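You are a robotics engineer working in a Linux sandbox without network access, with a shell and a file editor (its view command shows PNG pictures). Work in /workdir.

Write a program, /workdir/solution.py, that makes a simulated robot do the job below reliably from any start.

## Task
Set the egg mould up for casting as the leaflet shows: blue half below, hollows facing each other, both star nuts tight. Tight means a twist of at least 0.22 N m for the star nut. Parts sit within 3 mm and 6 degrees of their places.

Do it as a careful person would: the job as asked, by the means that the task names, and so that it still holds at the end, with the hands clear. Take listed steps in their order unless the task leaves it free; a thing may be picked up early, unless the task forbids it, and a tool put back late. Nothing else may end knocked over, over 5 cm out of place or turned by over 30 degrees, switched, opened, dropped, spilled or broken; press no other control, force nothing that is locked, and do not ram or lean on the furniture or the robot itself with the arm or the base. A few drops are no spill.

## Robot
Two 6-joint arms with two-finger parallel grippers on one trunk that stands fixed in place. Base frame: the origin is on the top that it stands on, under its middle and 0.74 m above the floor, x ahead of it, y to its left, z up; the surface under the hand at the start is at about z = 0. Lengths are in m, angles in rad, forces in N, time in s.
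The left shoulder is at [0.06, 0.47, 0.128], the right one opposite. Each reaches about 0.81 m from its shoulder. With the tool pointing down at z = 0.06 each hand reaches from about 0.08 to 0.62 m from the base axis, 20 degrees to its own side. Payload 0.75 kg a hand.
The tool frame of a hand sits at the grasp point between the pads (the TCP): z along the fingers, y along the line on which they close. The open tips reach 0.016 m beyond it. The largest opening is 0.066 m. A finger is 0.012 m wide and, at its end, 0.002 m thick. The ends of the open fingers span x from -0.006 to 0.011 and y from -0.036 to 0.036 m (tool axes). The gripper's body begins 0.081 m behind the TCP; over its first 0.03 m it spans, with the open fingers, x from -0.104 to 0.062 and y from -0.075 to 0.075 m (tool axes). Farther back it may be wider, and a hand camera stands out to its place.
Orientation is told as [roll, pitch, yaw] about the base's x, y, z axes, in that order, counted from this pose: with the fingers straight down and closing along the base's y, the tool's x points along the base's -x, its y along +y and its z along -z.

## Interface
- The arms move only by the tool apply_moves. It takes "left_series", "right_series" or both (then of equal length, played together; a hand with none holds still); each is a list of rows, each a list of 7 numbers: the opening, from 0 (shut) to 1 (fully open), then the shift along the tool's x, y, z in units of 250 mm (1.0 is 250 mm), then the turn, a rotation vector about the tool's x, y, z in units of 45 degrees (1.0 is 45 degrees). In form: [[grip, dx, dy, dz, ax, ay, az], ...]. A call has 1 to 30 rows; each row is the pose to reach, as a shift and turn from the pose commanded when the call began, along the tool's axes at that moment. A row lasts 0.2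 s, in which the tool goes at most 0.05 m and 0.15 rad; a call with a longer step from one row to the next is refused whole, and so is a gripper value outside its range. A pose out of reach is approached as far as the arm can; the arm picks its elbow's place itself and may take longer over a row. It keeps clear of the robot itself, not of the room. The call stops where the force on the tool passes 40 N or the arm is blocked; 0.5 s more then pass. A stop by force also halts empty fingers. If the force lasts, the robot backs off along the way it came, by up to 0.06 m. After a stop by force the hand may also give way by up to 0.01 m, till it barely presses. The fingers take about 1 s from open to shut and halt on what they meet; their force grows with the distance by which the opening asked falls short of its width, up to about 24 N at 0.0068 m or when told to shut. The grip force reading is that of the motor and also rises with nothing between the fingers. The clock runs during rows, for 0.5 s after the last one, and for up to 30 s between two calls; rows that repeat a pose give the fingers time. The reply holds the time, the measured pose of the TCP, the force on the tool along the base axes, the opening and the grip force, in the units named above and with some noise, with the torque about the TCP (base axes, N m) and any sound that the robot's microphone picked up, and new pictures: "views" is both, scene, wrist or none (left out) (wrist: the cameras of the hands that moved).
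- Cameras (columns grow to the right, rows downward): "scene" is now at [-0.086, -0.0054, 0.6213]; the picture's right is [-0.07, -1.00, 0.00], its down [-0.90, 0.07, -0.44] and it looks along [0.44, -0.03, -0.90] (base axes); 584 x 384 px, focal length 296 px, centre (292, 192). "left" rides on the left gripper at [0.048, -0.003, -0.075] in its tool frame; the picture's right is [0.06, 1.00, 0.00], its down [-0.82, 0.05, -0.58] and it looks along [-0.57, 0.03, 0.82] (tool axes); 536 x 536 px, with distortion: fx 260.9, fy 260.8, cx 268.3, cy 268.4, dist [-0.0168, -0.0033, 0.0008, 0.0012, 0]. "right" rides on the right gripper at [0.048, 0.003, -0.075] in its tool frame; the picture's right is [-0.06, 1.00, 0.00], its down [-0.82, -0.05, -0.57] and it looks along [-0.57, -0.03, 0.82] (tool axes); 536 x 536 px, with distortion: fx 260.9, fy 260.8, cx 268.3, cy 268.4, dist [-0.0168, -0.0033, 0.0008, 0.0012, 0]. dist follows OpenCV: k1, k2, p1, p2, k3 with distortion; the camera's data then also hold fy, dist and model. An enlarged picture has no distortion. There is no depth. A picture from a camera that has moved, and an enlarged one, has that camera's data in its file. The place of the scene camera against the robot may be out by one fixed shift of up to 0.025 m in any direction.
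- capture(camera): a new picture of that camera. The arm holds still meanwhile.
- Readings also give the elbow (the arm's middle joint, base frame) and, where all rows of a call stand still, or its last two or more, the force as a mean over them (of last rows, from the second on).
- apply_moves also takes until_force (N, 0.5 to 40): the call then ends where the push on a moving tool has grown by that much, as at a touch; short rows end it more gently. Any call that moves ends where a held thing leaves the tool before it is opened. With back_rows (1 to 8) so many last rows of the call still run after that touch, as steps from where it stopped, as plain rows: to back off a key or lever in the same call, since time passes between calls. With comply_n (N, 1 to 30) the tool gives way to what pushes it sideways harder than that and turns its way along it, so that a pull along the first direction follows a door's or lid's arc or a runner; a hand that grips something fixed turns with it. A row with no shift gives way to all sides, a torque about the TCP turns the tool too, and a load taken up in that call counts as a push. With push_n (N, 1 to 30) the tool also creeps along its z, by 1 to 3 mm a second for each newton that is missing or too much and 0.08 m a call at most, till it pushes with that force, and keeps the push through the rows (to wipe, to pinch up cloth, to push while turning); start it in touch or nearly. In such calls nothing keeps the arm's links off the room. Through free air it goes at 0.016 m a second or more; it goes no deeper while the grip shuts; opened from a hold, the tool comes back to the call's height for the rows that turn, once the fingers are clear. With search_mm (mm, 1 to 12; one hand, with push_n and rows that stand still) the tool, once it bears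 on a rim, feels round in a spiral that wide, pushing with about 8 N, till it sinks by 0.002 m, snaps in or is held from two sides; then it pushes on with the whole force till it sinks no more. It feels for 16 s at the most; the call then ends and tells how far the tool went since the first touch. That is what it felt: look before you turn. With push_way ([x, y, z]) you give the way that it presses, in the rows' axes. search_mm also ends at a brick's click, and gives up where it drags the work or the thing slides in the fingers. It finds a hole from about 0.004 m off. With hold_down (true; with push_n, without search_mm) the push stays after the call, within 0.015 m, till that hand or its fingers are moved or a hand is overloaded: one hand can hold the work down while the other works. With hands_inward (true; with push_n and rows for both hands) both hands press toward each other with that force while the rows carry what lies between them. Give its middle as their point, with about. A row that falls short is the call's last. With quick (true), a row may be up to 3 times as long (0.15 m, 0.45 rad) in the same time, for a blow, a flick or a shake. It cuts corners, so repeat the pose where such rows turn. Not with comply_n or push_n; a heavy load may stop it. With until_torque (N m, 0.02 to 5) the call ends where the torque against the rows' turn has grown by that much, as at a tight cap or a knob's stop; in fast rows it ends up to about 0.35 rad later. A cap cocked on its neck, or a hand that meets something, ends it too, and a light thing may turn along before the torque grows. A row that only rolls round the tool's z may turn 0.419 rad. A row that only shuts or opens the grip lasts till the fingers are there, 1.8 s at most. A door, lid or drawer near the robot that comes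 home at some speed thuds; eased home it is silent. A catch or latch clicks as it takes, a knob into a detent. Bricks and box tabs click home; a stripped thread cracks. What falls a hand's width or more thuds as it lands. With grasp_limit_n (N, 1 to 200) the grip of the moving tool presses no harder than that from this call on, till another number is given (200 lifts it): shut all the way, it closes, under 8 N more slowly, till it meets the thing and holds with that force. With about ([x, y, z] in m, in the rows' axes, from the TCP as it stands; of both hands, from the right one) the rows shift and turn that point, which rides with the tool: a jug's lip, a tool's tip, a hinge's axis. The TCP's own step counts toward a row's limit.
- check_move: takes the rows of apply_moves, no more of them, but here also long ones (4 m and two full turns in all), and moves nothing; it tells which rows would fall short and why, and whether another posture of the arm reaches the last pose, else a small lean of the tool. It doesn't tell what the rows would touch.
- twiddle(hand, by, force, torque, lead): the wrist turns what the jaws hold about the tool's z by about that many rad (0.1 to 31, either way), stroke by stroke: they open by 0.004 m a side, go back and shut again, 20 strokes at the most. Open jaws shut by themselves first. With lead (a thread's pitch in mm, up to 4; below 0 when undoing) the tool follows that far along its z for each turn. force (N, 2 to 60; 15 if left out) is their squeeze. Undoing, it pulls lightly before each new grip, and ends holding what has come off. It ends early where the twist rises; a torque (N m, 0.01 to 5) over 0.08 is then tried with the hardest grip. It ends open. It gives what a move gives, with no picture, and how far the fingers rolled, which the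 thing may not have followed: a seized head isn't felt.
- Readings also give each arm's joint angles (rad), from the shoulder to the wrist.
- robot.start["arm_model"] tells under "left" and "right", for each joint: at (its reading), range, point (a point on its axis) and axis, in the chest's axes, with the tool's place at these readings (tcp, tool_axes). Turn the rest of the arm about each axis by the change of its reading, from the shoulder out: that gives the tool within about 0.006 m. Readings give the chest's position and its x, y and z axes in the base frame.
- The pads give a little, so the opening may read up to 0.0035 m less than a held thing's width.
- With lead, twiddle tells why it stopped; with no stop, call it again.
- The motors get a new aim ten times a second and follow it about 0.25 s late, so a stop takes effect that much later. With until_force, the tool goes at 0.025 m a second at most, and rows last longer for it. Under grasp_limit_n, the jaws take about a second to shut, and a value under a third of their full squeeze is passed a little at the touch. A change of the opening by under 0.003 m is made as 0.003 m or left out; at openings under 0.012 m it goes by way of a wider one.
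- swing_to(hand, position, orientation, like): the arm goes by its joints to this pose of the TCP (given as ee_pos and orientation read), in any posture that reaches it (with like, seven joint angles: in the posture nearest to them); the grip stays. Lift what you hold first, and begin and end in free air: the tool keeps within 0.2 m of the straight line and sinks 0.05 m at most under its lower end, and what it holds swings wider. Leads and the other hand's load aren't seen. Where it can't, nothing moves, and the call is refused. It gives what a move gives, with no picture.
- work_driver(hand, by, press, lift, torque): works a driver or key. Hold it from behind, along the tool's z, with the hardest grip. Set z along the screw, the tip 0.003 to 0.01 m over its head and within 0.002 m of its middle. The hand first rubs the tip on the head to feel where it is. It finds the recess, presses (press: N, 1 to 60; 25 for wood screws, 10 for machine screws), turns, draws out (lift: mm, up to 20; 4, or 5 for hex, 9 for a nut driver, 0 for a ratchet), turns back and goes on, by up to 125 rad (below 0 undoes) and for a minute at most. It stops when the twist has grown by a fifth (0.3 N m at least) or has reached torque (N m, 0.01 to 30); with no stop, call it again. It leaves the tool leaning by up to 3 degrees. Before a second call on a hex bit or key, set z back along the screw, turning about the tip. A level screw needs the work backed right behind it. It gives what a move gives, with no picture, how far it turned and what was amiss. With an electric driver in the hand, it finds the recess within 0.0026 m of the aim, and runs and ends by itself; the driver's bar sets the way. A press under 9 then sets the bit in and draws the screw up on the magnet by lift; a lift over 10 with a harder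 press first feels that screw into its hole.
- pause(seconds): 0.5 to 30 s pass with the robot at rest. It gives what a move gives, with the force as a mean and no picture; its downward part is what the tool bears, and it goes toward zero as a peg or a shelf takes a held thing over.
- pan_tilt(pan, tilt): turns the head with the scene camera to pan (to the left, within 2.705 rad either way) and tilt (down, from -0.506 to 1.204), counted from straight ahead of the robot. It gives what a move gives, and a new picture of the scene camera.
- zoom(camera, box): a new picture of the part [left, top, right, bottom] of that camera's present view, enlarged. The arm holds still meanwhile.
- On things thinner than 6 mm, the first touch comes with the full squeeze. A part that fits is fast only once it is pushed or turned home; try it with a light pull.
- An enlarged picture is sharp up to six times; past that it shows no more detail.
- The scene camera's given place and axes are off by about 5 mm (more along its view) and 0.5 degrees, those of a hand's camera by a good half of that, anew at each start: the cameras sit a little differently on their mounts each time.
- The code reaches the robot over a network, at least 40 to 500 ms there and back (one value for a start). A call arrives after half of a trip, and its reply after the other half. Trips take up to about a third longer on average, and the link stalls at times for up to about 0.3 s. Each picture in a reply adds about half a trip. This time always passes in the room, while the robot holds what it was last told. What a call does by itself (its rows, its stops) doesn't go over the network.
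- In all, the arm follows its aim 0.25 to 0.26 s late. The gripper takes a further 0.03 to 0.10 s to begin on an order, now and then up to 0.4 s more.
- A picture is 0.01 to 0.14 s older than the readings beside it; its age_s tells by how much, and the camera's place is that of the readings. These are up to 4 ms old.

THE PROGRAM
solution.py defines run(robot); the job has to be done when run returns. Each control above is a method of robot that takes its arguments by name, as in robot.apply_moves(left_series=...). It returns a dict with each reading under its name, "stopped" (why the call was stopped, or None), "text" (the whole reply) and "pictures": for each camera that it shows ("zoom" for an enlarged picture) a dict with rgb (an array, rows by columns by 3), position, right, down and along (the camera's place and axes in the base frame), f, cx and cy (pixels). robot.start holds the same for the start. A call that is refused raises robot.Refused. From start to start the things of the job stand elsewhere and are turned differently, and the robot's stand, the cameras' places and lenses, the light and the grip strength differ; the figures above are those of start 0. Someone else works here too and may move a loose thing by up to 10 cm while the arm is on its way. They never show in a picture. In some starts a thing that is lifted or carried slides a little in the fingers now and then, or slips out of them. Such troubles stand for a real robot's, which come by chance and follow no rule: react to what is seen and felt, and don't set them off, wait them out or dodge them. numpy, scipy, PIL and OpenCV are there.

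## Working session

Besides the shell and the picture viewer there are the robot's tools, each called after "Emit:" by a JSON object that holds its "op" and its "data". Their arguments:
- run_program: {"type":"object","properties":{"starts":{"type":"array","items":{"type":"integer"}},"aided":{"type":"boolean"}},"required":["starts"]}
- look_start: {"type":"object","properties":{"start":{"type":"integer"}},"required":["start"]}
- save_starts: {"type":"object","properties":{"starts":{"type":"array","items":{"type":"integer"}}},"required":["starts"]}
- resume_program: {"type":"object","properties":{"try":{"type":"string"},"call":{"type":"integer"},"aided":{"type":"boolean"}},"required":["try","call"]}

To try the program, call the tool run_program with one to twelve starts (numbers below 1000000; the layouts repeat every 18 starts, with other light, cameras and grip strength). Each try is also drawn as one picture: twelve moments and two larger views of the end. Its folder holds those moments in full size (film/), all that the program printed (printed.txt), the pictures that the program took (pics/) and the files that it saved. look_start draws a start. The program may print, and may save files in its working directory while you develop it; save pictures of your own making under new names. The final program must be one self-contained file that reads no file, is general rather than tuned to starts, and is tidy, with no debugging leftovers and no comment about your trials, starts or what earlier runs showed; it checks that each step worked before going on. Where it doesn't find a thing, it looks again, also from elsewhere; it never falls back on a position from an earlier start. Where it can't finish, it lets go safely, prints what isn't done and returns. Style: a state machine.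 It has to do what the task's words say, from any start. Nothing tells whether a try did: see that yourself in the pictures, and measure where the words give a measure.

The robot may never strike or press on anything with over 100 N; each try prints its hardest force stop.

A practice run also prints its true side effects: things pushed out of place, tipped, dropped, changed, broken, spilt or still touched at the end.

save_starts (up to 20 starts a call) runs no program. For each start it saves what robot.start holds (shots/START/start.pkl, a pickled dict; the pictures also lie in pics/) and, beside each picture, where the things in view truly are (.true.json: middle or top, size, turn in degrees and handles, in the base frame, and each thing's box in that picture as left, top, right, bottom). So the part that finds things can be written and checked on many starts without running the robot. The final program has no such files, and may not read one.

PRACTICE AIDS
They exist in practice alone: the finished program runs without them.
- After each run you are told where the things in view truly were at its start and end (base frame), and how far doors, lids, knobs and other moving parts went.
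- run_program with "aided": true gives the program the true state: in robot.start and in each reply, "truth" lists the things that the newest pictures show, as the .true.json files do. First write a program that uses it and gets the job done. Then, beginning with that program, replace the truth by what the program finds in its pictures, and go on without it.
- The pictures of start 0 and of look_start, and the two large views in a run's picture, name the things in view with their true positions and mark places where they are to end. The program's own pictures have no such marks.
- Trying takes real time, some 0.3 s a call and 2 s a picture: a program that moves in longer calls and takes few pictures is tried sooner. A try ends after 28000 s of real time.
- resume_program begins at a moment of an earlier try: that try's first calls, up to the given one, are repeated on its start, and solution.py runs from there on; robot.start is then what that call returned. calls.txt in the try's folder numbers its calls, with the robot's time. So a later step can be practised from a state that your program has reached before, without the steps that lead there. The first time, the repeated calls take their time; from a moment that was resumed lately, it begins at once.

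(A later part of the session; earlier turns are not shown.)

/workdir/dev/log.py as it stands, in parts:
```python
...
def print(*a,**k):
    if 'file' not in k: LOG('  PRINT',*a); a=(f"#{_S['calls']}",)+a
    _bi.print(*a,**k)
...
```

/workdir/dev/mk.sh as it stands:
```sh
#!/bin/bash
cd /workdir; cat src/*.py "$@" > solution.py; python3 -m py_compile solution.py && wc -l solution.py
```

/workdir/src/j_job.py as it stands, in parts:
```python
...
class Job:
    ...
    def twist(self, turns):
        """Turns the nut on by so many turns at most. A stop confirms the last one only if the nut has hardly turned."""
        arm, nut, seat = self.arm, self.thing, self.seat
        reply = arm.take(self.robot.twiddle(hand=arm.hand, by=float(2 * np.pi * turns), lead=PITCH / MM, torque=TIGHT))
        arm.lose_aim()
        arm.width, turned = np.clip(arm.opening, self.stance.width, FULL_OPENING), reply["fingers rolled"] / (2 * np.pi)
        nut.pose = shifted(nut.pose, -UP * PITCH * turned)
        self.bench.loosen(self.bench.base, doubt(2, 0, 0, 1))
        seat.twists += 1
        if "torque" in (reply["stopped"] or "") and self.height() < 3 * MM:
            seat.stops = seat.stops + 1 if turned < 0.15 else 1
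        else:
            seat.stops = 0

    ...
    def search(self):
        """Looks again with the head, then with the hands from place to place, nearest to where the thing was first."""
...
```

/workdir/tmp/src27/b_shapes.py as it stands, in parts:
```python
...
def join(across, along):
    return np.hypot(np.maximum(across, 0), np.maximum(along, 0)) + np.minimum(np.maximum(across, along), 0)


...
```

```bash
cd /workdir && cat > dev/nut3.py <<'EOF'
import sys,glob,ast,re
for r in sys.argv[1:]:
  for d in sorted(glob.glob(f'/workdir/runs/{int(r):03d}_start*')):
    seq={}; y=0; last=None
    for l in open(d+'/log.txt'):
        if l.startswith('approach') and 'star nut' in l:
            v=[float(a) for a in re.search(r'\[([^\]]*)\]',l).group(1).split()]; y=v[1] if v[2]>80 else None
        if l.startswith('    twiddle') and y is not None:
            a,b=l.split('} {'); b=ast.literal_eval('{'+b); st=b.get('stopped','')
            last=[f"{b['fingers rolled']:.1f}"+('T' if 'torque' in st else '?' if st else '')]
            seq.setdefault(y>0,[]).append(last)
        elif last and l.startswith('      height') and len(last)==1: last.append(l.split()[1])
    print(d[-3:],' || '.join(' '.join(x[0]+(f'({x[1]})' if len(x)>1 and 'T' in x[0] else '') for x in s) for s in seq.values()))
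EOF
python3 dev/nut3.py 23 27
```

```text
144 14.7 9.2 4.1T(0.1) 0.4T(0.7) || 15.1 5.3 5.0 1.2T(-0.2) 0.1T(22.3)
145 13.3 6.8 5.0 2.3? 0.0T(-0.1) 0.0T(22.4) || 15.1 6.6 4.2T(-0.1) 0.2T(0.1)
147 15.1 6.0 5.0 0.0T(0.2) 0.0T(0.5) || 15.1 9.1 5.0 0.1T(0.0) 0.0T(22.2)
148 5.0 5.0 5.0 5.0 5.0 11.1 15.1 15.1 15.1 15.1 15.1 13.4 15.1 15.1 14.0 15.1 15.1 15.1 15.1 15.1 15.1 15.1 15.1 15.1 15.1 15.1 15.1 15.1 15.1 15.1 15.1 15.1 15.1 14.5 11.7 11.6 15.1 15.1 15.1 15.1 15.1 15.1 14.9 15.1 15.1 14.0 15.1 15.1 15.1 15.1 15.1 15.1 15.1 15.1 15.1 14.6 15.1 15.1 15.1 15.1 15.1 15.1 15.1 15.1 15.1 15.1 15.1 15.1 15.1 15.1 15.1 15.1 15.1 15.1 15.1 15.1 15.1 15.1 15.1 14.5 15.1 12.9 || 8.7 11.4 5.0 5.0 3.7T(2.8)
149 15.1 5.5 5.0 1.4T(-0.0) 0.1T(-0.1) || 15.1 5.5 5.0 2.5T(-0.3) 0.2T(21.0)
150 15.1 7.7 5.0 0.0T(0.3) 0.0T(21.5) || 15.1 8.3 3.4T(0.0) 0.1T(0.4)
153 15.1 9.7 3.3T(0.5) 0.1T(0.8) || 15.1 7.9 3.5T(0.4) 0.0T(22.0)
156 7.7 7.2 10.8 7.2 0.1T(0.4) 0.7T(22.0) || 15.1 8.3 5.0 0.1T(0.2) 0.1T(0.5)
157 15.1 6.9 4.3T(0.4) 0.5T(0.0) || 15.1 7.5 4.7? 0.1T(-0.3) 0.2T(21.4)
159 9.6T(5.5) 8.1T(-0.7) || 15.1 7.1 5.0 2.5T(2.4) 0.4T(22.1)
160 15.1 8.2 5.0 0.1T(0.9) 0.1T(23.4) || 9.1 9.6 9.8T(-0.7) 0.8T(-0.3)
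161 15.1 15.1 6.2T(1.2) 0.2T(0.8) || 15.1 8.8 3.8T(-0.4) 0.5T(21.3)
162 15.1 10.2 2.6T(0.3) 0.2T(-0.1) || 15.1 10.1 2.9? 0.0T(0.4) 0.0T(22.1)
163 15.1 8.6 5.0 0.4T(-0.2) 0.1T(-0.1) || 15.1 5.8 5.0 0.1T(-0.4) 0.2T(0.3)
165 13.4 7.7 5.0 1.5T(-0.4) 2.3? 1.2T(-0.2) 1.2T(0.1) 1.3T(-0.0) 1.1T(-0.1) 0.1T(0.2) || 15.1 7.9 5.0 0.5T(-0.0) 2.3T(-0.5) 1.0T(-0.2) 1.0T(-0.3) 0.5T(-0.1)
166 13.4 15.1 5.0 2.1T(-0.2) 0.0T(22.9) || 15.1 6.6 4.4T(-0.4) 0.1T(-0.2)
167 15.1 11.1 2.8? 0.7T(-0.2) 0.4T(0.2) || 15.1 5.0 5.0 0.2T(-0.0) 0.2T(0.3)
168 15.1 8.6 3.4T(-0.5) 0.2T(-0.1) || 15.1 9.2 3.5T(-0.1) 0.1T(0.5)
171 15.1 5.7 5.0 1.3T(-0.4) 0.1T(-0.5) || 15.1 7.7 4.4T(-0.2) 0.4T(0.0)
174 11.3 9.1 5.0 3.4T(0.1) 0.7T(0.2) || 15.1 7.4 4.1T(-0.1) 0.1T(-0.4)
175 15.1 7.2 4.5T(-0.3) 0.1T(0.0) || 15.1 9.9 2.7T(-0.9) 0.0T(22.0)
177 15.1 12.4 4.1T(-0.2) 0.2T(-0.3) || 6.0 11.5 9.2 5.0 0.8T(0.1) 0.5T(0.3)
178 15.1 8.5 3.6T(-0.2) 0.5T(-0.1) || 9.6 7.7 6.8 5.0 2.2? 1.0T(-0.6) 0.9T(-0.2)
179 15.1 8.8 3.3T(-0.8) 0.1T(-0.7) || 12.7? 15.1 0.0T(1.0) 0.0T(-0.6)
```

```bash
cd /workdir && sed -i 's/seat.stops + 1 if turned < 0.15 else 1/seat.stops + 1 if turned < 0.3 else 1/; s/A stop confirms the last one only if the nut has hardly turned./A stop confirms the last one if the fingers rolled by little more than a lobe./' src/j_job.py && cat src/b_shapes.py src/c_fit.py
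```

```text
# ---------------------------------------------------------------- solids

class Slab:
    """A plate with rounded corners, round holes, and perhaps a window through it or outlines on its top."""

    def __init__(self, length, width, height, corner, holes=(), window=None, marks=(), feet=0.0):
        self.half = np.array([length, width]) * MM / 2
        self.height, self.corner = height * MM, corner * MM
        self.holes = np.array(holes, float).reshape(-1, 3) * MM
        self.window = None if window is None else np.array(window) * MM / 2
        self.low, self.high = np.r_[-self.half, feet * MM], np.r_[self.half, self.height]
        rims = [self.outline(self.half, self.corner)]
        if self.window is not None:
            p, n = self.outline(self.window, 0.5 * MM)
            rims.append((p, -n))
        rings = [(p, n, z) for p, n in rims for z in (self.low[2], self.height)]
        for x, y, diameter in self.holes:
            n = circle(16)
            rings.append((np.array([x, y]) + n * diameter / 2, -n, self.height))
        for p in marks:
            rings.append((p * MM, unit(np.roll(p, 1, 0) - np.roll(p, -1, 0))[:, ::-1] * (-1, 1), self.height))
        self.points = np.vstack([np.c_[p, np.full(len(p), z)] for p, n, z in rings])
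        self.tangents = np.vstack([np.c_[-n[:, 1], n[:, 0], np.zeros(len(n))] for p, n, z in rings])

    @staticmethod
    def outline(half, corner, step=5 * MM):
        points, normals = [], []
        for k in range(4):
            turn = rot((0, 0, k * np.pi / 2))[:2, :2]
            a, b = (half if k % 2 == 0 else half[::-1]) - corner
            count = max(3, int(2 * b / step))
            along = ((np.arange(count) + 0.5) / count * 2 - 1) * b
            arc = circle(4 * max(1, int(corner / (2 * MM))), 0.5)[:int(corner / (2 * MM))]
            points.append(np.vstack([np.c_[np.full(count, a + corner), along], [a, b] + corner * arc]) @ turn.T)
            normals.append(np.vstack([np.tile([1.0, 0], (count, 1)), arc]) @ turn.T)
        return np.vstack(points), np.vstack(normals)

    def distance(self, p):
        q = np.abs(p[..., :2]) - self.half + self.corner
        d = norm(np.maximum(q, 0)) + np.minimum(q.max(-1), 0) - self.corner
        if self.window is not None:
            d = np.maximum(d, (self.window - np.abs(p[..., :2])).min(-1))
        for x, y, diameter in self.holes:
            d = np.maximum(d, diameter / 2 - np.hypot(p[..., 0] - x, p[..., 1] - y))
        return join(d, np.maximum(self.low[2] - p[..., 2], p[..., 2] - self.height))

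    def edges(self, eye):
        points, tangents = [self.points], [self.tangents]
        for sx in (-1, 1):
            for sy in (-1, 1):
                centre = (self.half - self.corner) * (sx, sy)
                for n in grazing(eye[:2] - centre, self.corner):
                    if n[0] * sx > 0 and n[1] * sy > 0:
                        z = np.linspace(0.2, 0.8, 4) * self.height
                        points.append(np.c_[np.tile(centre + n * self.corner, (4, 1)), z])
                        tangents.append(np.tile(UP, (4, 1)))
        return np.vstack(points), np.vstack(tangents)


class Lathe:
    """A turned solid: (radius, height) pairs from the bottom up, with a bore of the same form."""

    def __init__(self, profile, bore=(), at=(0, 0), rings=None, lobes=0.0):
        self.profile = np.array(profile, float) * MM
        self.bore = np.array(bore, float).reshape(-1, 2) * MM
        self.at = np.array([*at, 0.0]) * MM
        self.lobes = lobes * MM
        reach = self.profile[:, 0].max() + self.lobes
        self.low = self.at + (-reach, -reach, self.profile[0, 1])
        self.high = self.at + (reach, reach, self.profile[-1, 1])
        points, tangents = [], []
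        chosen = self.profile if rings is None else self.profile[list(rings)]
        for r, z, wave in [(r, z, self.lobes) for r, z in chosen] + [(r, z, 0) for r, z in self.bore[-1:]]:
            n = circle(int(np.clip(r / MM * 3.5, 16, 48)))
            angle = np.arctan2(n[:, 1], n[:, 0])[:, None]
            radius = r + wave * np.cos(6 * angle)
            points.append(np.c_[n * radius, np.full(len(n), z)])
            t = n[:, ::-1] * (-1, 1) * radius - 6 * wave * np.sin(6 * angle) * n
            tangents.append(np.c_[unit(t), np.zeros(len(n))])
        self.points = np.vstack(points or [np.zeros((0, 3))]) + self.at
        self.tangents = np.vstack(tangents or [np.zeros((0, 3))])

    def distance(self, p):
        p = p - self.at
        r, z = np.hypot(p[..., 0], p[..., 1]), p[..., 2]
        d = r - np.interp(z, self.profile[:, 1], self.profile[:, 0])
        if self.lobes:
            d -= self.lobes * np.cos(6 * np.arctan2(p[..., 1], p[..., 0]))
        if len(self.bore):
            d = np.maximum(d, np.interp(z, self.bore[:, 1], self.bore[:, 0]) - r)
        return join(d, np.maximum(self.low[2] - z, z - self.high[2]))

    def edges(self, eye):
        points, tangents = [self.points], [self.tangents]
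        eye = eye - self.at
        for (r0, z0), (r1, z1) in zip(self.profile[:-1], self.profile[1:]):
            if z1 - z0 > 2.5 * MM and not self.lobes:
                count = int(np.clip((z1 - z0) / (1.2 * MM), 4, 16))
                s = (np.arange(count)[:, None] + 0.5) / count
                for n in grazing(eye[:2], r0 + (r1 - r0) * (eye[2] - z0) / (z1 - z0)):
                    a, b = np.r_[n * r0, z0], np.r_[n * r1, z1]
                    points.append(a + (b - a) * s + self.at)
                    tangents.append(np.tile(unit(b - a), (count, 1)))
        return np.vstack(points), np.vstack(tangents)


class Hull:
    """A convex solid round some corner points; it only hides things."""

    def __init__(self, corners):
        self.corners = np.array(corners, float)
        self.planes = np.unique(ConvexHull(self.corners).equations.round(7), axis=0)
        self.low, self.high = self.corners.min(0), self.corners.max(0)
        self.points = self.corners

    def distance(self, p):
        return (p @ self.planes[:, :3].T + self.planes[:, 3]).max(-1)


def circle(count, phase=0.0):
    a = (np.arange(count) + phase) * 2 * np.pi / count
    return np.c_[np.cos(a), np.sin(a)]


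def grazing(eye, radius):
    """Normals of a circle round the origin where sight lines from the eye graze it."""
    if norm(eye) <= abs(radius):
        return []
    a, b = np.arctan2(eye[1], eye[0]), np.arccos(radius / norm(eye))
    return [np.array([np.cos(c), np.sin(c)]) for c in (a - b, a + b)]


def join(across, along):
    return np.hypot(np.maximum(across, 0), np.maximum(along, 0)) + np.minimum(np.maximum(across, along), 0)


def hidden(solid, points, eye, margin):
    """Which points the solid, grown by the margin, hides from the eye (all in the solid's axes)."""
    ray = eye - points
    ray = np.where(np.abs(ray) < 1e-9, 1e-9, ray)
    grow = max(margin, 0)
    a, b = (solid.low - grow - points) / ray, (solid.high + grow - points) / ray
    enter, leave = np.minimum(a, b).max(1).clip(0, 1), np.maximum(a, b).min(1).clip(0, 1)
    hit = np.flatnonzero(leave > enter)
    result = np.zeros(len(points), bool)
    if len(hit):
        s = enter[hit, None] + (leave - enter)[hit, None] * np.linspace(0.01, 0.99, 28)
        result[hit] = solid.distance(points[hit, None] + ray[hit, None] * s[..., None]).min(1) < margin
    return result


class Wire:
    """Straight edges that are always in sight."""

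    def __init__(self, segments, count=24):
        a, b = np.array(segments).transpose(1, 0, 2)
        s = np.linspace(0.1, 0.9, count)[:, None, None]
        self.points, self.tangents = (a + (b - a) * s).reshape(-1, 3), np.tile(unit(b - a), (count, 1))
        self.low = self.high = np.zeros(3)

    def distance(self, p):
        return np.ones(p.shape[:-1])

    def edges(self, eye):
        return self.points, self.tangents


# ---------------------------------------------------------------- pictures and edge fitting

class View:
    """A picture with its lens. Points are given in the camera's axes: right, down, along."""

    def __init__(self, picture):
        self.rgb = np.asarray(picture["rgb"])[..., :3]
        self.f = np.array([picture["f"], picture.get("fy") or picture["f"]], float)
        self.centre = np.array([picture["cx"], picture["cy"]]) - 0.5
        self.dist = np.array(picture.get("dist", np.zeros(5)), float)
        axes = np.array([picture["right"], picture["down"], picture["along"]], float).T
        self.given = pose(picture["position"], Rotation.from_matrix(axes).as_matrix())
        self.size = np.array(self.rgb.shape[1::-1])
        self.smooth = cv2.GaussianBlur(self.rgb.astype(np.float32), (0, 0), 0.9)
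        self.fields = {}

    def project(self, points):
        points = np.asarray(points)
        xy = np.clip(points[..., :2] / np.maximum(points[..., 2:], 1e-4), -2, 2)
        x, y = xy[..., 0], xy[..., 1]
        k1, k2, p1, p2, k3 = self.dist
        r2 = np.minimum(x * x + y * y, 3)
        radial = 1 + r2 * (k1 + r2 * (k2 + r2 * k3))
        bent = np.stack([x * radial + 2 * p1 * x * y + p2 * (r2 + 2 * x * x),
                         y * radial + 2 * p2 * x * y + p1 * (r2 + 2 * y * y)], -1)
        return bent * self.f + self.centre

    def rays(self, pixels):
        plain = (np.asarray(pixels, float).reshape(-1, 1, 2) - self.centre) / self.f
        xy = cv2.undistortPoints(plain, np.eye(3), self.dist).reshape(-1, 2)
        return np.c_[xy, np.ones(len(xy))]

    def within(self, pixels, border):
        return ((pixels > border) & (pixels < self.size - 1 - border)).all(-1)

    def field(self, blur):
        """Thin edges as (cos, sin) of twice their direction, blurred so that a clear line peaks at 1."""
        if None not in self.fields:
            soft = cv2.GaussianBlur(self.smooth, (0, 0), 0.9)
            gx, gy = (cv2.Sobel(soft, cv2.CV_32F, *order) / 8 for order in ((1, 0), (0, 1)))
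            c, s = (gx * gx - gy * gy).mean(2), 2 * (gx * gy).mean(2)
            power = np.hypot(c, s) + 1e-6
            angle = np.arctan2(s, c) / 2
            x, y = np.meshgrid(*(np.arange(n, dtype=np.float32) for n in self.size))
            dx, dy = np.cos(angle), np.sin(angle)
            ridge = ((power >= cv2.remap(power, x + dx, y + dy, cv2.INTER_LINEAR))
                     & (power >= cv2.remap(power, x - dx, y - dy, cv2.INTER_LINEAR)))
            self.faint = max(1.0, 3.5 * np.sqrt(np.median(power)))
            weight = ridge / (power + self.faint ** 2)
            self.fields[None] = np.dstack([c * weight, s * weight]).astype(np.float32)
        if blur not in self.fields:
            step = max(1, blur // 2)
            small = cv2.resize(self.fields[None], None, fx=1 / step, fy=1 / step, interpolation=cv2.INTER_AREA)
            self.fields[blur] = cv2.GaussianBlur(small, (0, 0), blur / step) * blur * 2.5, step
        return self.fields[blur]

    def edges_near(self, pixels, normals, reach):
        """Offset (px) and clearness (0 to 1) of the likeliest edge along each normal."""
        self.field(1)
        steps = np.arange(-np.ceil(reach) - 2, np.ceil(reach) + 2.1, 0.5)
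        line = pixels[:, None] + normals[:, None] * steps[:, None]
        side = (normals[:, ::-1] * (-1, 1))[:, None]
        colour = sum(sample(self.smooth, line + side * k) for k in (-1.5, 0, 1.5)) / 3
        slope = np.sqrt(np.square(colour[:, 2:] - colour[:, :-2]).mean(2))
        before, here, after = slope[:, :-2], slope[:, 1:-1], slope[:, 2:]
        steps = steps[2:-2]
        clear = here ** 2 / (here ** 2 + (1.5 * self.faint) ** 2) * ((here >= before) & (here > after))
        best = (clear * here ** 0.3 * np.exp(-(steps / reach) ** 2)).argmax(1)
        a, b, c = (m[np.arange(len(best)), best] for m in (before, here, after))
        fine = np.clip(0.5 * (a - c) / np.minimum(a - 2 * b + c, -1e-6), -0.5, 0.5) * 0.5
        return steps[best] + fine, clear[np.arange(len(best)), best]


def sample(image, pixels):
    pixels = pixels.astype(np.float32)
    return cv2.remap(image, pixels[..., 0], pixels[..., 1], cv2.INTER_LINEAR, borderMode=cv2.BORDER_REPLICATE)


def visible_edges(body, blockers):
    """Edge points and tangents of a body, a list of (solid, pose), seen from the origin past the blockers."""
    points, tangents = [], []
    for solid, T in body:
        p, t = solid.edges(np.linalg.inv(T)[:3, 3])
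        points.append(carry(T, p))
        tangents.append(t @ T[:3, :3].T)
    points, tangents = np.vstack(points), np.vstack(tangents)
    for solid, T, margin in [(s, T, -0.15 * MM) for s, T in body] + list(blockers):
        back = np.linalg.inv(T)
        keep = ~hidden(solid, carry(back, points), back[:3, 3], margin)
        points, tangents = points[keep], tangents[keep]
    return points, tangents


class Trace:
    """The edge points of a body that one view shows, and how a nudge of the body moves them in it."""

    def __init__(self, view, points, tangents, origin, border=4):
        pixels = view.project(points)
        keep = np.flatnonzero(view.within(pixels, border) & (points[:, 2] > 0.01))
        keep = keep[np.sort(np.unique(pixels[keep] // 2.5 @ (1, 10000), return_index=True)[1])]    # one to a spot
        points, tangents, self.pixels = points[keep], tangents[keep], pixels[keep]
        along = unit(view.project(points + tangents * 1e-4) - self.pixels)
        self.view, self.points, self.normals = view, points, along[:, ::-1] * (-1, 1)
        self.scale = view.f[0] / points[:, 2]
        moves = [np.broadcast_to(e, points.shape) for e in np.eye(3)] + [np.cross(e, points - origin) for e in np.eye(3)]
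        self.flow = np.stack([(view.project(points + m * 1e-5) - self.pixels) / 1e-5 for m in moves], -1)
        self.across = np.einsum("nk,nkd->nd", self.normals, self.flow)

    def scores(self, nudges, blur):
        """For each nudge, the summed agreement of the moved points with the picture's edges."""
        field, step = self.view.field(int(2 ** np.clip(np.round(np.log2(blur * np.median(self.scale))), 0, 5)))
        pixels = self.pixels + (nudges @ self.flow.reshape(-1, 6).T).reshape(len(nudges), -1, 2)
        nx, ny = self.normals.T
        agreement = (sample(field, (pixels + 0.5) / step - 0.5) * np.c_[nx * nx - ny * ny, 2 * nx * ny]).sum(-1)
        return np.clip(agreement, -0.2, 0.8).sum(1)


class Fit:
    """The pose of a body in the camera's axes, fitted to the edges in pictures taken from one place.

    body: (solid, pose in the body) pairs; blockers: (solid, pose in the camera's axes, margin).
    Results: pose, information (without the prior's), support (the share of edge points found),
    count (of edge points in sight) and surprise (the distance from the guess, in deviations).
    """

    def __init__(self, views, body, guess, prior, blockers=(), search=True):
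        self.views, self.body, self.guess, self.blockers = views, body, guess, blockers
        self.prior = prior + spread(*[1e-5] * 3, *[1e-4] * 3)
        self.stiffness = np.linalg.inv(self.prior)
        self.pose, self.information, self.support, self.count, self.surprise = guess, np.zeros((6, 6)), 0.0, 0, 0.0
        seen = self.outline(guess)
        starts = self.search(seen) if search and self.traces(seen, guess) else [guess]
        results = [r for r in (self.refine(T) for T in starts) if r]
        if results:
            _, self.pose, self.information, self.support, self.count = max(results, key=lambda r: r[0])
            d = gap(self.pose, guess)
            self.surprise = np.sqrt(d @ self.stiffness @ d)

    def evidence(self):
        return self.count * (self.support - 0.4)

    def outline(self, T):
        points, tangents = visible_edges([(s, T @ place) for s, place in self.body], self.blockers)
        return carry(inv(T), points), tangents @ T[:3, :3]

    def traces(self, seen, T, thin=1):
        points, tangents = carry(T, seen[0][::thin]), seen[1][::thin] @ T[:3, :3].T
        return [t for t in (Trace(v, points, tangents, T[:3, 3]) for v in self.views) if len(t.pixels) >= 6]

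    def search(self, seen):
        """Annealed random search over the prior; returns a few distinct starting poses."""
        traces = self.traces(seen, self.guess, 1 + len(seen[0]) // 160) or self.traces(seen, self.guess)
        total = sum(len(t.pixels) for t in traces)
        moves = np.vstack([t.across / t.scale[:, None] for t in traces])
        metric = moves.T @ moves / total
        blur = max(0.4 * np.sqrt(np.trace(metric @ self.prior)), 0.3 * MM)
        finest = max(0.3 * MM, 1.2 / max(np.median(t.scale) for t in traces))
        rng = np.random.default_rng(0)
        cloud = 1.3 * rng.standard_normal((1500, 6)) @ np.linalg.cholesky(self.prior).T
        while True:
            score = sum(t.scores(cloud, blur) for t in traces) / total
            score -= 0.002 * np.einsum("ni,ij,nj->n", cloud, self.stiffness, cloud)
            ranked, leaders = cloud[np.argsort(-score)[:300]], []
            while len(ranked) and len(leaders) < (3 if blur <= finest else 10):
                leaders.append(ranked[0])
                d = ranked - ranked[0]
                ranked = ranked[np.einsum("ni,ij,nj->n", d, metric, d) > (1.5 * blur) ** 2]
            if blur <= finest:
                return [nudge(self.guess, d) for d in leaders]
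            local = np.linalg.cholesky(np.linalg.inv(self.stiffness + metric / (0.6 * blur) ** 2))
            cloud = np.vstack([leaders] + [d + rng.standard_normal((500 // (k + 2), 6)) @ local.T
                                           for k, d in enumerate(leaders)])
            blur = max(blur * 0.6, finest)

    def refine(self, T):
        for k, reach in enumerate((1.5, 1.0, 0.7, 0.5, 0.4, 0.4)):
            if k % 3 == 0:
                seen = self.outline(T)
            rows, offsets, clear, noise = [], [], [], []
            for t in self.traces(seen, T):
                offset, c = t.view.edges_near(t.pixels, t.normals, max(reach * MM * np.median(t.scale), 1 + reach * 1.5))
                rows.append(t.across)
                offsets.append(offset)
                clear.append(c)
                noise.append(np.hypot(0.3, 0.08 * MM * t.scale))
            if not rows:
                return None
            noise, clear = np.concatenate(noise), np.concatenate(clear)
            A, b = np.vstack(rows) / noise[:, None], np.concatenate(offsets) / noise
            share = min(1.0, 25 / len(b))           # neighbouring points share their errors
            d, drift = np.zeros(6), gap(T, self.guess)
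            for width in (5, 3, 2, 1.5):
                weight = clear / (1 + ((b - A @ d) / (width * max(1, reach / 0.5))) ** 2) ** 2
                information = (A.T * weight) @ A * share
                d = np.linalg.solve(information + self.stiffness, (A.T * weight) @ b * share - self.stiffness @ drift)
            T = nudge(T, d)
        found = np.minimum(1, 1.5 * clear) * np.exp(-((b - A @ d) / 3) ** 2)
        lengthwise = np.square(unit(A[:, :3]) @ T[:3, 0])
        support = min(found.mean(), (found @ lengthwise + 2) / (lengthwise.sum() + 2) + 0.15)
        drift = gap(T, self.guess)
        return found.sum() / (len(b) + 15) - 0.002 * drift @ self.stiffness @ drift, T, information, support, len(b)
```

```bash
cd /workdir && cat src/d_kin.py; sed -n 1,70p src/f_belief.py; cat src/i_plan.py
```

```text
# ---------------------------------------------------------------- arm kinematics

def turned(axis, angles):
    """Rotation matrices about y (axis 1) or z (axis 2) for an array of angles."""
    c, s = np.cos(angles), np.sin(angles)
    R = np.zeros(np.shape(angles) + (3, 3))
    i, j = (axis + 1) % 3, (axis + 2) % 3
    R[..., axis, axis], R[..., i, i], R[..., j, j], R[..., i, j], R[..., j, i] = 1, c, c, -s, s
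    return R


class Chain:
    """Waist, shoulder, elbow and a three-axis wrist; both arms are counted like the right one."""

    def __init__(self, model, chest):
        point, at = np.array(model["point"]), np.array(model["at"])
        self.shoulder = point[1] + chest
        self.upper, self.fore = norm(point[3] - point[1]), norm(point[5] - point[3])
        self.hand = norm(np.array(model["tcp"]) - point[5])
        elbow, wrist = (unit(v) for v in (point[3] - point[1], point[5] - point[3]))
        self.crook = at[3] - np.arccos(elbow @ wrist)
        self.limits = np.delete(model["range"], 2, 0).T
        self.limits[0, [0, 2, 3, 4]] = -2.1, self.crook + 0.15, -1.9, 0.15     # clear of singular postures
        self.limits[1, [0, 3]] = 2.1, 1.9

    def links(self, q):
        """Elbow and wrist points and tool poses for joint angles of any leading shape."""
        q = np.moveaxis(np.asarray(q, float), -1, 0)
        waist = turned(2, q[0])
        elbow = self.shoulder + self.upper * (waist @ turned(1, q[1] + self.crook))[..., 2]
        fore = waist @ turned(1, q[1] + q[2])
        wrist = elbow + self.fore * fore[..., 2]
        T = np.zeros(q.shape[1:] + (4, 4))
        T[..., :3, :3] = fore @ turned(2, q[3]) @ turned(1, q[4]) @ turned(2, q[5])
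        T[..., :3, 3], T[..., 3, 3] = wrist + self.hand * T[..., :3, 2], 1
        return elbow, wrist, T

    def tool(self, q):
        return self.links(q)[2]

    def joints(self, T):
        w = T[..., :3, 3] - self.hand * T[..., :3, 2] - self.shoulder
        a, b, d = self.upper, self.fore, norm(w)
        waist = np.arctan2(w[..., 1], w[..., 0])
        lean = np.arctan2(norm(w[..., :2]), w[..., 2]) - np.arccos(np.clip((a * a + d * d - b * b) / (2 * a * d), -1, 1))
        bend = np.arccos(np.clip((d * d - a * a - b * b) / (2 * a * b), -1, 1))
        R = np.swapaxes(turned(2, waist) @ turned(1, lean + bend), -1, -2) @ T[..., :3, :3]
        return np.stack([waist, lean - self.crook, bend + self.crook, np.arctan2(R[..., 1, 2], R[..., 0, 2]),
                         np.arccos(np.clip(R[..., 2, 2], -1, 1)), np.arctan2(R[..., 2, 1], -R[..., 2, 0])], -1)

    def room(self, q):
        """How far (rad) the joints are from their limits, less where a margin matters; below 0 is out of reach."""
        return np.minimum((q - self.limits[0]) * (1, 1, 0.35, 1, 0.6, 0.5), (self.limits[1] - q) * (1, 1, 1, 1, 1, 0.5)).min(-1)

    def between(self, a, b):
        """Joint angles from a to b, a row's length apart."""
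        T = self.tool(np.linspace(a, b, 9))
        steps = np.array([gap(A, B) for A, B in zip(T[1:], T[:-1])])
        return list(np.linspace(a, b, int(8 * max(norm(steps[:, :3]).max() / 0.042, norm(steps[:, 3:]).max() / 0.13)) + 2)[1:])

# ---------------------------------------------------------------- what is known, and how well

def lever(start, end):
    """Turns a nudge about one point into the same motion about another."""
    J = np.eye(6)
    J[:3, 3:] = np.cross(np.eye(3), end - start).T
    return J


def axes(R):
    return np.kron(np.eye(2), R)


def doubt(across, up, tilt, spin):
    """A pose's covariance from deviations in mm and degrees."""
    return spread(across * MM, across * MM, up * MM, tilt * DEG, tilt * DEG, spin * DEG)


class Belief:
    """One Kalman filter over the poses of all things and the errors of the arms and the head."""

    def __init__(self):
        self.items, self.cov = [], np.zeros((0, 0))

    def add(self, item):
        item.rows = slice(len(self.cov), len(self.cov) + 6)
        self.items.append(item)
        self.cov = np.pad(self.cov, (0, 6))
        return item

    def matrix(self, links):
        H = np.zeros((6, len(self.cov)))
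        for item, J in links:
            H[:, item.rows] += J
        return H

    def derive(self, item, T, cov, links=()):
        """Gives the item a new pose whose error follows the linked items', with cov on top."""
        H = self.matrix(links)
        cross = H @ self.cov
        self.cov[item.rows], self.cov[:, item.rows] = cross, cross.T
        self.cov[item.rows, item.rows] = cross @ H.T + cov
        item.pose = T

    def loosen(self, item, cov, riders=()):
        """The item may have moved by cov, and the riders with it."""
        G = np.zeros((len(self.cov), 6))
        for other in (item, *riders):
            G[other.rows] = lever(item.pose[:3, 3], other.pose[:3, 3])
        self.cov += G @ cov @ G.T

    def variance(self, links):
        H = self.matrix(links)
        return H @ self.cov @ H.T

    def absorb(self, links, noise, fit):
        H = self.matrix(links)
        cross = self.cov @ H.T
        gain = cross @ np.linalg.inv(np.eye(6) + fit.information @ (H @ cross + noise))
        step = gain @ (fit.information + fit.stiffness) @ gap(fit.pose, fit.guess)
        self.cov -= gain @ fit.information @ cross.T
        self.cov = (self.cov + self.cov.T) / 2
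        for item in self.items:
            item.pose = nudge(item.pose, step[item.rows])


class Error:
    """How far a true pose is from the one reported."""



# ---------------------------------------------------------------- choosing grips and ways

FINGER = np.array([(x, y, z) for z in range(16, -81, -8)
                   for x in np.linspace(np.interp(z, (-45, 16), (-23, -1)), np.interp(z, (-52, -24, 16), (29, 17, 9)), 4)
                   for y in (np.interp(z, (-38, 16), (5, 0)), np.interp(z, (-38, 16), (27, 2)))]) * MM
RISE = 45 * MM          # a hand comes down on a thing, and lifts it, by this much


def hand_shape(width):
    """Balls that fill the hand at an opening: their middles in the tool's axes, and their radii."""
    finger = FINGER + (0, width / 2, 0)
    girth = np.interp(FINGER[:, 2], (-0.04, 0.008), (4 * MM, 0))
    return np.vstack([finger, finger * (1, -1, 1), PALM]), np.r_[girth, girth, np.full(len(PALM), 9 * MM)]


def laden_shape(arm):
    """The same for a hand as it is now, with what it holds."""
    points, girth = hand_shape(max(arm.width, arm.opening))
    load = carry(arm.load.pose, arm.load.kind.points) if arm.load else np.zeros((0, 3))
    return np.vstack([points, load]), np.r_[girth, np.zeros(len(load))]


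def levelled(kind, T):
    """A round thing's pose, spun about its axis so that its y lies level."""
    if kind.folds or is_standing(T):
        return T
    return T @ flat(0, 0, np.arctan2(-T[2, 1], -T[2, 0]))


class Stance:
    """An arm's tool at a thing: the thing's turn about its own axis, the opening to come with, and the cost."""

    def __init__(self, arm=None, grip=None, turn=None, tool=None, width=0.0, cost=np.inf):
        self.arm, self.grip, self.turn, self.tool, self.width, self.cost = arm, grip, turn, tool, width, cost


class Site:
    """A pose at which a thing is taken up or put down. Knows the best stance there for each arm and grip."""

    def __init__(self, planner, thing, T, rise=RISE, give=0.0):
        """rise: how far the way up from it has to be free; give: how much tighter than true it may seem."""
        self.planner, self.thing, self.pose, self.rise, self.give, self.known = planner, thing, T, rise, give, {}

    def stance(self, arm, grip):
        if (arm, grip) not in self.known:
            self.known[arm, grip] = self.best(arm, grip, grip.tool)
        return self.known[arm, grip]

    def best(self, arm, grip, hold):
        """hold: the tool's pose in the thing's axes."""
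        turns = self.thing.kind.turns
        tools = self.pose @ turns @ hold
        room = np.minimum(arm.room(tools), arm.room(pose(UP * self.rise) @ tools))
        lean = np.arccos(np.clip(-tools[:, 2, 2], -1, 1))
        costs = (lean / 0.75) ** 2 + 1.5 * np.clip(1 - room / 0.35, 0, 1) ** 2 + 10 * tools[:, 2, 1] ** 2
        trunk = norm((PALM @ tools[:, :2, :3].transpose(0, 2, 1)) + tools[:, None, :2, 3]).min(1)
        costs += 5 * np.clip((75 * MM - trunk) / (40 * MM), 0, 1) ** 2      # the robot shies from its own trunk
        costs[(room < 0.06) | (lean > 62 * DEG) | (np.abs(tools[:, 2, 1]) > 0.55)] = np.inf
        for other, T, penalty in self.planner.shunned:
            costs[(other is arm) & (norm((tools - T)[:, :3] @ (0, 0.1, -0.1, 1)) < 0.025)] += penalty
        costs[costs > 12] = np.inf
        best = Stance()
        for k in np.argsort(costs):
            for spare, extra in ((14 * MM, 0.0), (7 * MM, 0.5)):
                if costs[k] + extra < best.cost:
                    width = min(grip.width + spare, FULL_OPENING)
                    cost = costs[k] + extra + self.crowding(tools[k], width)
                    best = min(best, Stance(arm, grip, turns[k], tools[k], width, cost), key=lambda s: s.cost)
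        return best

    def crowding(self, tool, width):
        points, girth = hand_shape(width)
        points = carry(tool, points)
        if (points[:, 2] - girth).min() < -0.5 * MM - self.give:
            return np.inf
        swept = np.vstack([points + UP * h for h in (0, 0.4 * self.rise, self.rise)])
        room = self.planner.bench.clearances(swept, np.tile(girth, 3), [self.thing])
        return np.inf if room.min() < -self.give else np.square(np.clip(1 - room / (8 * MM), 0, 1)).sum()


class Planner:
    """Finds how a thing gets to its seat: in one go, or by way of a spot on the table where it is taken anew."""

    def __init__(self, bench):
        self.bench, self.shunned = bench, []

    def leg(self, start, end, final):
        """The cheapest way from one site to another: its cost and the stance to take the thing with."""
        best = (np.inf, None)
        for arm in self.bench.arms:
            for grip in start.thing.kind.grips:
                if (grip.final or not final) and grip.cost + start.stance(arm, grip).cost < best[0]:
                    cost = grip.cost + start.stance(arm, grip).cost + end.stance(arm, grip).cost
                    best = min(best, (cost, start.stance(arm, grip)), key=lambda b: b[0])
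        return best

    def start(self, thing):
        """The site where the thing lies."""
        thing.pose = levelled(thing.kind, thing.pose)
        sunk = -self.bench.headroom(thing.pose, thing.kind, [thing])
        return Site(self, thing, thing.pose, give=np.clip(sunk, 0, 3 * MM))

    def spots(self, thing):
        rests = [rest for rest in thing.kind.rests if rest[2, 2] > -0.1 and not is_propped(rest)]
        return [spot for rest in rests for spot in self.spots_for(thing, rest)]

    def spots_for(self, thing, rest, count=24):
        """Free spots on the table for the thing, the roomiest and the nearest to both arms first."""
        kind, found = thing.kind, []
        headings = [0] if len(kind.turns) > 2 and is_standing(rest) else range(0, 180 if kind.folds == 2 else 360, 30)
        free = np.ones(GRID.shape[:2], np.uint8)
        for other in self.bench.things:
            if other.found and not other.arm and other is not thing:
                corners = (carry(other.pose, other.kind.points)[:, 1::-1] - GRID[0, 0, ::-1]) / CELL
                cv2.fillConvexPoly(free, cv2.convexHull(corners.astype(np.int32)), 0)
        room = cv2.distanceTransform(free & self.bench.bare, cv2.DIST_L2, 3) * CELL
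        for x in np.arange(0.08, 0.46, 0.02):
            for y in np.arange(-0.36, 0.37, 0.02):
                for heading in headings:
                    T = flat(x, y, heading * DEG) @ rest
                    cells = np.round((carry(T, kind.points[::3])[:, :2] - GRID[0, 0]) / CELL).astype(int)
                    least = room[tuple(cells.clip(0, np.array(room.shape) - 1).T)].min()
                    if least > 15 * MM:
                        found.append((np.hypot(x - 0.17, y) - 6 * min(least, 0.04), T))
        chosen = []
        for _, T in sorted(found, key=lambda f: f[0]):
            if len(chosen) < count and all(norm(gap(T, other) * (1, 1, 1, 0, 0, 0.1)) > 0.05 for other in chosen):
                chosen.append(T)
        return [Site(self, thing, T) for T in chosen]

    def route(self, start, seat):
        """The cost, the stance to take the thing with and the site to bring it to."""
        best = (*self.leg(start, seat, True), seat)
        if best[0] > 3.5:
            for spot in self.spots(start.thing):
                cost, stance = self.leg(start, spot, False)
                if cost + 3 < best[0]:
                    righted = spot.pose[2, 2] > start.pose[2, 2] + 0.5      # a step forward, even if another must follow
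                    onward = min(self.leg(spot, seat, True)[0], 30 if righted else np.inf)
                    best = min(best, (cost + 3 + onward, stance, spot), key=lambda b: b[0])
        return best

    def lookout(self, point):
        """An arm, and its tool's pose from which its camera looks down on the point; None if there is none."""
        points, girth = hand_shape(FULL_OPENING)
        found = []
        for arm in self.bench.arms:
            for lean in (20, 0, -20):
                for heading in range(0, 360, 30):
                    R = rot((0, 0, heading * DEG)) @ rot((0, lean * DEG, 0)) @ DOWN
                    T = pose(point - R @ carry(arm.mount, (0, -0.05, 0.27)), R)
                    if arm.room(T) > 0.15 and self.bench.clearances(carry(T, points), girth).min() > 0.02 and T[2, 3] > 0.07:
                        found.append((lean / 40 + min(arm.room(T), 0.5), arm, T))
        return max(found, key=lambda f: f[0])[1:] if found else None

    def sidestep(self, arm):
        """The first move of a lift: none, or a slanted one where the load would meet something that overhangs it."""
        points, girth = laden_shape(arm)
        points = carry(arm.tool(), points)

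        def room(step):
            places = [step * 0.5, step] + [np.r_[step[:2], z] for z in np.arange(12 * MM, RISE, 6 * MM)]
            return min(min(self.bench.clearances(points + place, girth).min() for place in places), 4 * MM)

        straight = room(np.zeros(3))
        if straight > 2 * MM:
            return np.zeros(3)
        steps = [np.r_[way * size, 8] * MM for size in (6, 11, 16) for way in circle(12)]
        best = max(steps, key=lambda step: room(step) - 0.05 * norm(step))
        return best if room(best) > straight + 2.5 * MM else np.zeros(3)

    def way(self, arm, goal):
        """Joint angles from where the arm is to the goal, lifted no more than keeps the hand and its load clear."""
        points, girth = laden_shape(arm)

        def room(q):
            p = carry(nudge(arm.chain.tool(q), arm.fixed.value()), points)
            return min(self.bench.clearances(p, girth).min(), (p[:, 2] - girth).min())

        ends = [(arm.chain.tool(q)[:3, 3], room(q)) for q in (arm.q, goal)]
        best = (-np.inf, None)
        for lift in (0, 0.08, 0.16, 0.25, 0.35, 0.5):
            up = np.array([0, -lift, 0, 0, 0, 0])
            knots = [arm.q, arm.q + up, goal + up, goal] if lift else [arm.q, goal]
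            path = [q for a, b in zip(knots[:-1], knots[1:]) for q in arm.chain.between(a, b)]
            spare = min(room(q) - min(20 * MM, *(r - 2 * MM + 0.2 * norm(arm.chain.tool(q)[:3, 3] - p) for p, r in ends))
                        for q in path)
            best = max(best, (spare, path), key=lambda b: b[0])
            if spare >= 0:
                break
        if best[0] < -12 * MM:
            raise Trouble(f"the {arm.hand} arm has no free way")
        return best[1]
```

```bash
cd /workdir && cp -r src tmp/src28 && dev/mk.sh && python3 - <<'EOF'
import ast,re,collections
src=open('solution.py').read(); t=ast.parse(src)
loads=collections.Counter(); stores=collections.Counter()
for n in ast.walk(t):
    if isinstance(n,ast.Name): (loads if isinstance(n.ctx,ast.Load) else stores)[n.id]+=1
    if isinstance(n,ast.Attribute): (loads if isinstance(n.ctx,ast.Load) else stores)[n.attr]+=1
    if isinstance(n,(ast.FunctionDef,ast.ClassDef)): stores[n.name]+=1
print([k for k in stores if not loads[k]])
for f in ast.walk(t):
    if isinstance(f,ast.FunctionDef):
        used={n.id for n in ast.walk(f) if isinstance(n,ast.Name) and isinstance(n.ctx,ast.Load)}
        st={n.id for n in ast.walk(f) if isinstance(n,ast.Name) and isinstance(n.ctx,ast.Store)}|{a.arg for a in f.args.args}
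        u=st-used-{'self','_'}
        if u: print(f.name,u)
print(max(len(l) for l in src.split('\n')), sum(len(l)>120 for l in src.split('\n')), sum(len(l)>130 for l in src.split('\n')))
EOF
grep -n "Fit(" solution.py; grep -n "\.views\|\.traces\|\.corners\|search=" solution.py dev/log.py; cat dev/t15.py | head -50; ls shots | tr '\n' ' '
```

```text
2107 solution.py
['wrap', '__init__', 'rays', '_']
edges {'eye'}
142 34 4
975:        fit = Fit([view], body, guess, J @ doubt(3, 3, 0.3, 0.3) @ J.T)
1100:        fit = Fit([eye.view], thing.body(), guess, prior, eye.in_front(thing, guess, self.things))
1151:        fit = Fit([eye.view], [(HOLLOWS, ORIGIN)], T, doubt(0.7, 0.7, 0.3, 0.3), eye.in_front(half, T, self.things))
1161:            fit = Fit([eye.view], body, guess, 1.5 * prior + doubt(0.7, 0.7, 0.2, 0.2), blockers)
solution.py:194:        self.corners = np.array(corners, float)
solution.py:195:        self.planes = np.unique(ConvexHull(self.corners).equations.round(7), axis=0)
solution.py:196:        self.low, self.high = self.corners.min(0), self.corners.max(0)
solution.py:197:        self.points = self.corners
solution.py:376:    def __init__(self, views, body, guess, prior, blockers=(), search=True):
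solution.py:377:        self.views, self.body, self.guess, self.blockers = views, body, guess, blockers
solution.py:382:        starts = self.search(seen) if search and self.traces(seen, guess) else [guess]
solution.py:398:        return [t for t in (Trace(v, points, tangents, T[:3, 3]) for v in self.views) if len(t.pixels) >= 6]
solution.py:402:        traces = self.traces(seen, self.guess, 1 + len(seen[0]) // 160) or self.traces(seen, self.guess)
solution.py:430:            for t in self.traces(seen, T):
UPTO='h'; exec(open('/workdir/dev/fake.py').read())
np.set_printoptions(precision=3)
old=Bench.locate
def loc(s,eye,t,g):
    r=old(s,eye,t,g); sc.append(f'{t.kind.name[:3]}{r*100:.0f}'); return r
Bench.locate=loc
for n in [int(a) for a in sys.argv[1:]] or LAY:
    b=Bench(FakeRobot(n)); t0=time.time(); sc=[]
    v=sview(n); b.survey(Eye(v,v.given,[b.head]))
    print(n,f'{time.time()-t0:.1f}s',report(b,n),'leaf',b.leaflet.pose[:2,3],round(np.degrees(heading(b.leaflet.pose))),' '.join(sc))
    pickle.dump([(t.pose,t.found) for t in b.things]+[b.bare],open(f'/workdir/tmp/lay{n}.pkl','wb'))
0 1 10 11 12 13 14 15 16 17 2 3 4 5 6 7 8 9 
```

```bash
cd /workdir && python3 dev/t15.py 0 1 3 4 > tmp/before.txt 2>&1; cat tmp/before.txt | cut -c1-260; grep -n "rays\|wrap(\|heading(\|MAST\|\.items\|HANDS\|\.pinch\|spread(" solution.py | cut -c1-120; awk 'length>130{print FILENAME": "FNR": "$0}' src/*.py
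```

```text
0 25.4s scale 1.0006 rms 0.4 leaf [ 0.51  -0.035] -89 blu92 pin81 bas84 lea68 pin89 cla89 jac79 jac76 gui63 gui64 spo84 spo74 spa78 spa78 sta75 sta75 cor74 cor69
1 24.7s scale 1.0002 rms 0.4 leaf [ 0.551 -0.016] -90 blu89 pin93 bas82 lea69 pin89 cla80 jac77 jac76 gui60 gui59 spo88 spo83 spa81 spa79 sta81 sta72 cor64 cor60
3 25.7s scale 0.9996 rms 0.3 leaf [0.516 0.022] -86 blu87 pin91 bas85 lea62 pin85 cla90 jac82 jac79 gui57 gui54 spo80 spo67 spa81 spa75 sta77 sta77 cor64 cor64
4 26.7s scale 1.0014 rms 0.5 leaf [ 0.549 -0.011] -90 blu87 pin92 bas84 lea72 pin89 cla93 jac76 jac73 gui64 gui62 spo80 spo74 spa78 spa77 sta76 sta76 cor68 cor58
9:HANDS = ("left", "right")
58:def heading(T):
62:def wrap(a, period=2 * np.pi):
74:def spread(*sigmas):
278:    def rays(self, pixels):
378:        self.prior = prior + spread(*[1e-5] * 3, *[1e-4] * 3)
541:        self.pinch = np.array([offset * MM, 0, TIP - depth * MM])
542:        self.tool = pose(np.array([along, 0, pinch]) * MM - R @ self.pinch, R)
650:    return spread(across * MM, across * MM, up * MM, tilt * DEG, tilt * DEG, spin * DEG)
657:        self.items, self.cov = [], np.zeros((0, 0))
661:        self.items.append(item)
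697:        for item in self.items:
844:        cov = spread(1.5 * MM, 0.1 * MM, 1.5 * MM, 0.3 * DEG, 5 * DEG, 0.3 * DEG)
981:MAST = Lathe([(52, 0), (52, 8), (44, 9), (44, 25), (27, 26), (27, 110)], rings=[])
1083:        self.arms = [Arm(robot, hand, self.belief) for hand in HANDS]
1190:        pinch = carry(grip.tool, grip.pinch)
1196:        self.belief.derive(thing, held, J @ spread(1.2 * MM, 0.3 * MM, 1.2 * MM, 1.5 * DEG, 2 * DEG, 1 * DEG) @ J.T
1362:        found = [(MAST, ORIGIN)] + [(SHOULDER, flat(*arm.chain.shoulder[:2])) for arm in self.arms]
1384:        columns = np.dstack(np.broadcast_arrays(points[:, :1], points[:, 1:2], levels))
1883:            rest = [route[0] for (thing, seat), route in routes.items() if thing is not pair[0] and seat is not pai
src/e_parts.py: 87:              grips(10, 42, 20, (0, -10, -20, -30)) + grips(10, 38, 4, (-55, -45, -35), True) + grips(10, 26, 4, (-90, 90), True, final=False),
src/h_bench.py: 223:         self.belief.derive(thing, T, thing.about_middle(doubt(0.55, 0.4, 0.4, 0.35), T), [(host, lever(host.pose[:3, 3], T[:3, 3]))])
src/h_bench.py: 300:             turns = {0: [0], 1: [0, 180], 2: [0], 6: [0, 15, 30, 45]}[kind.folds] if standing or kind is GUIDE else range(0, 360, 20)
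src/j_job.py: 203:         """Turns the nut on by so many turns at most. A stop confirms the last one if the fingers rolled by little more than a lobe."""
```

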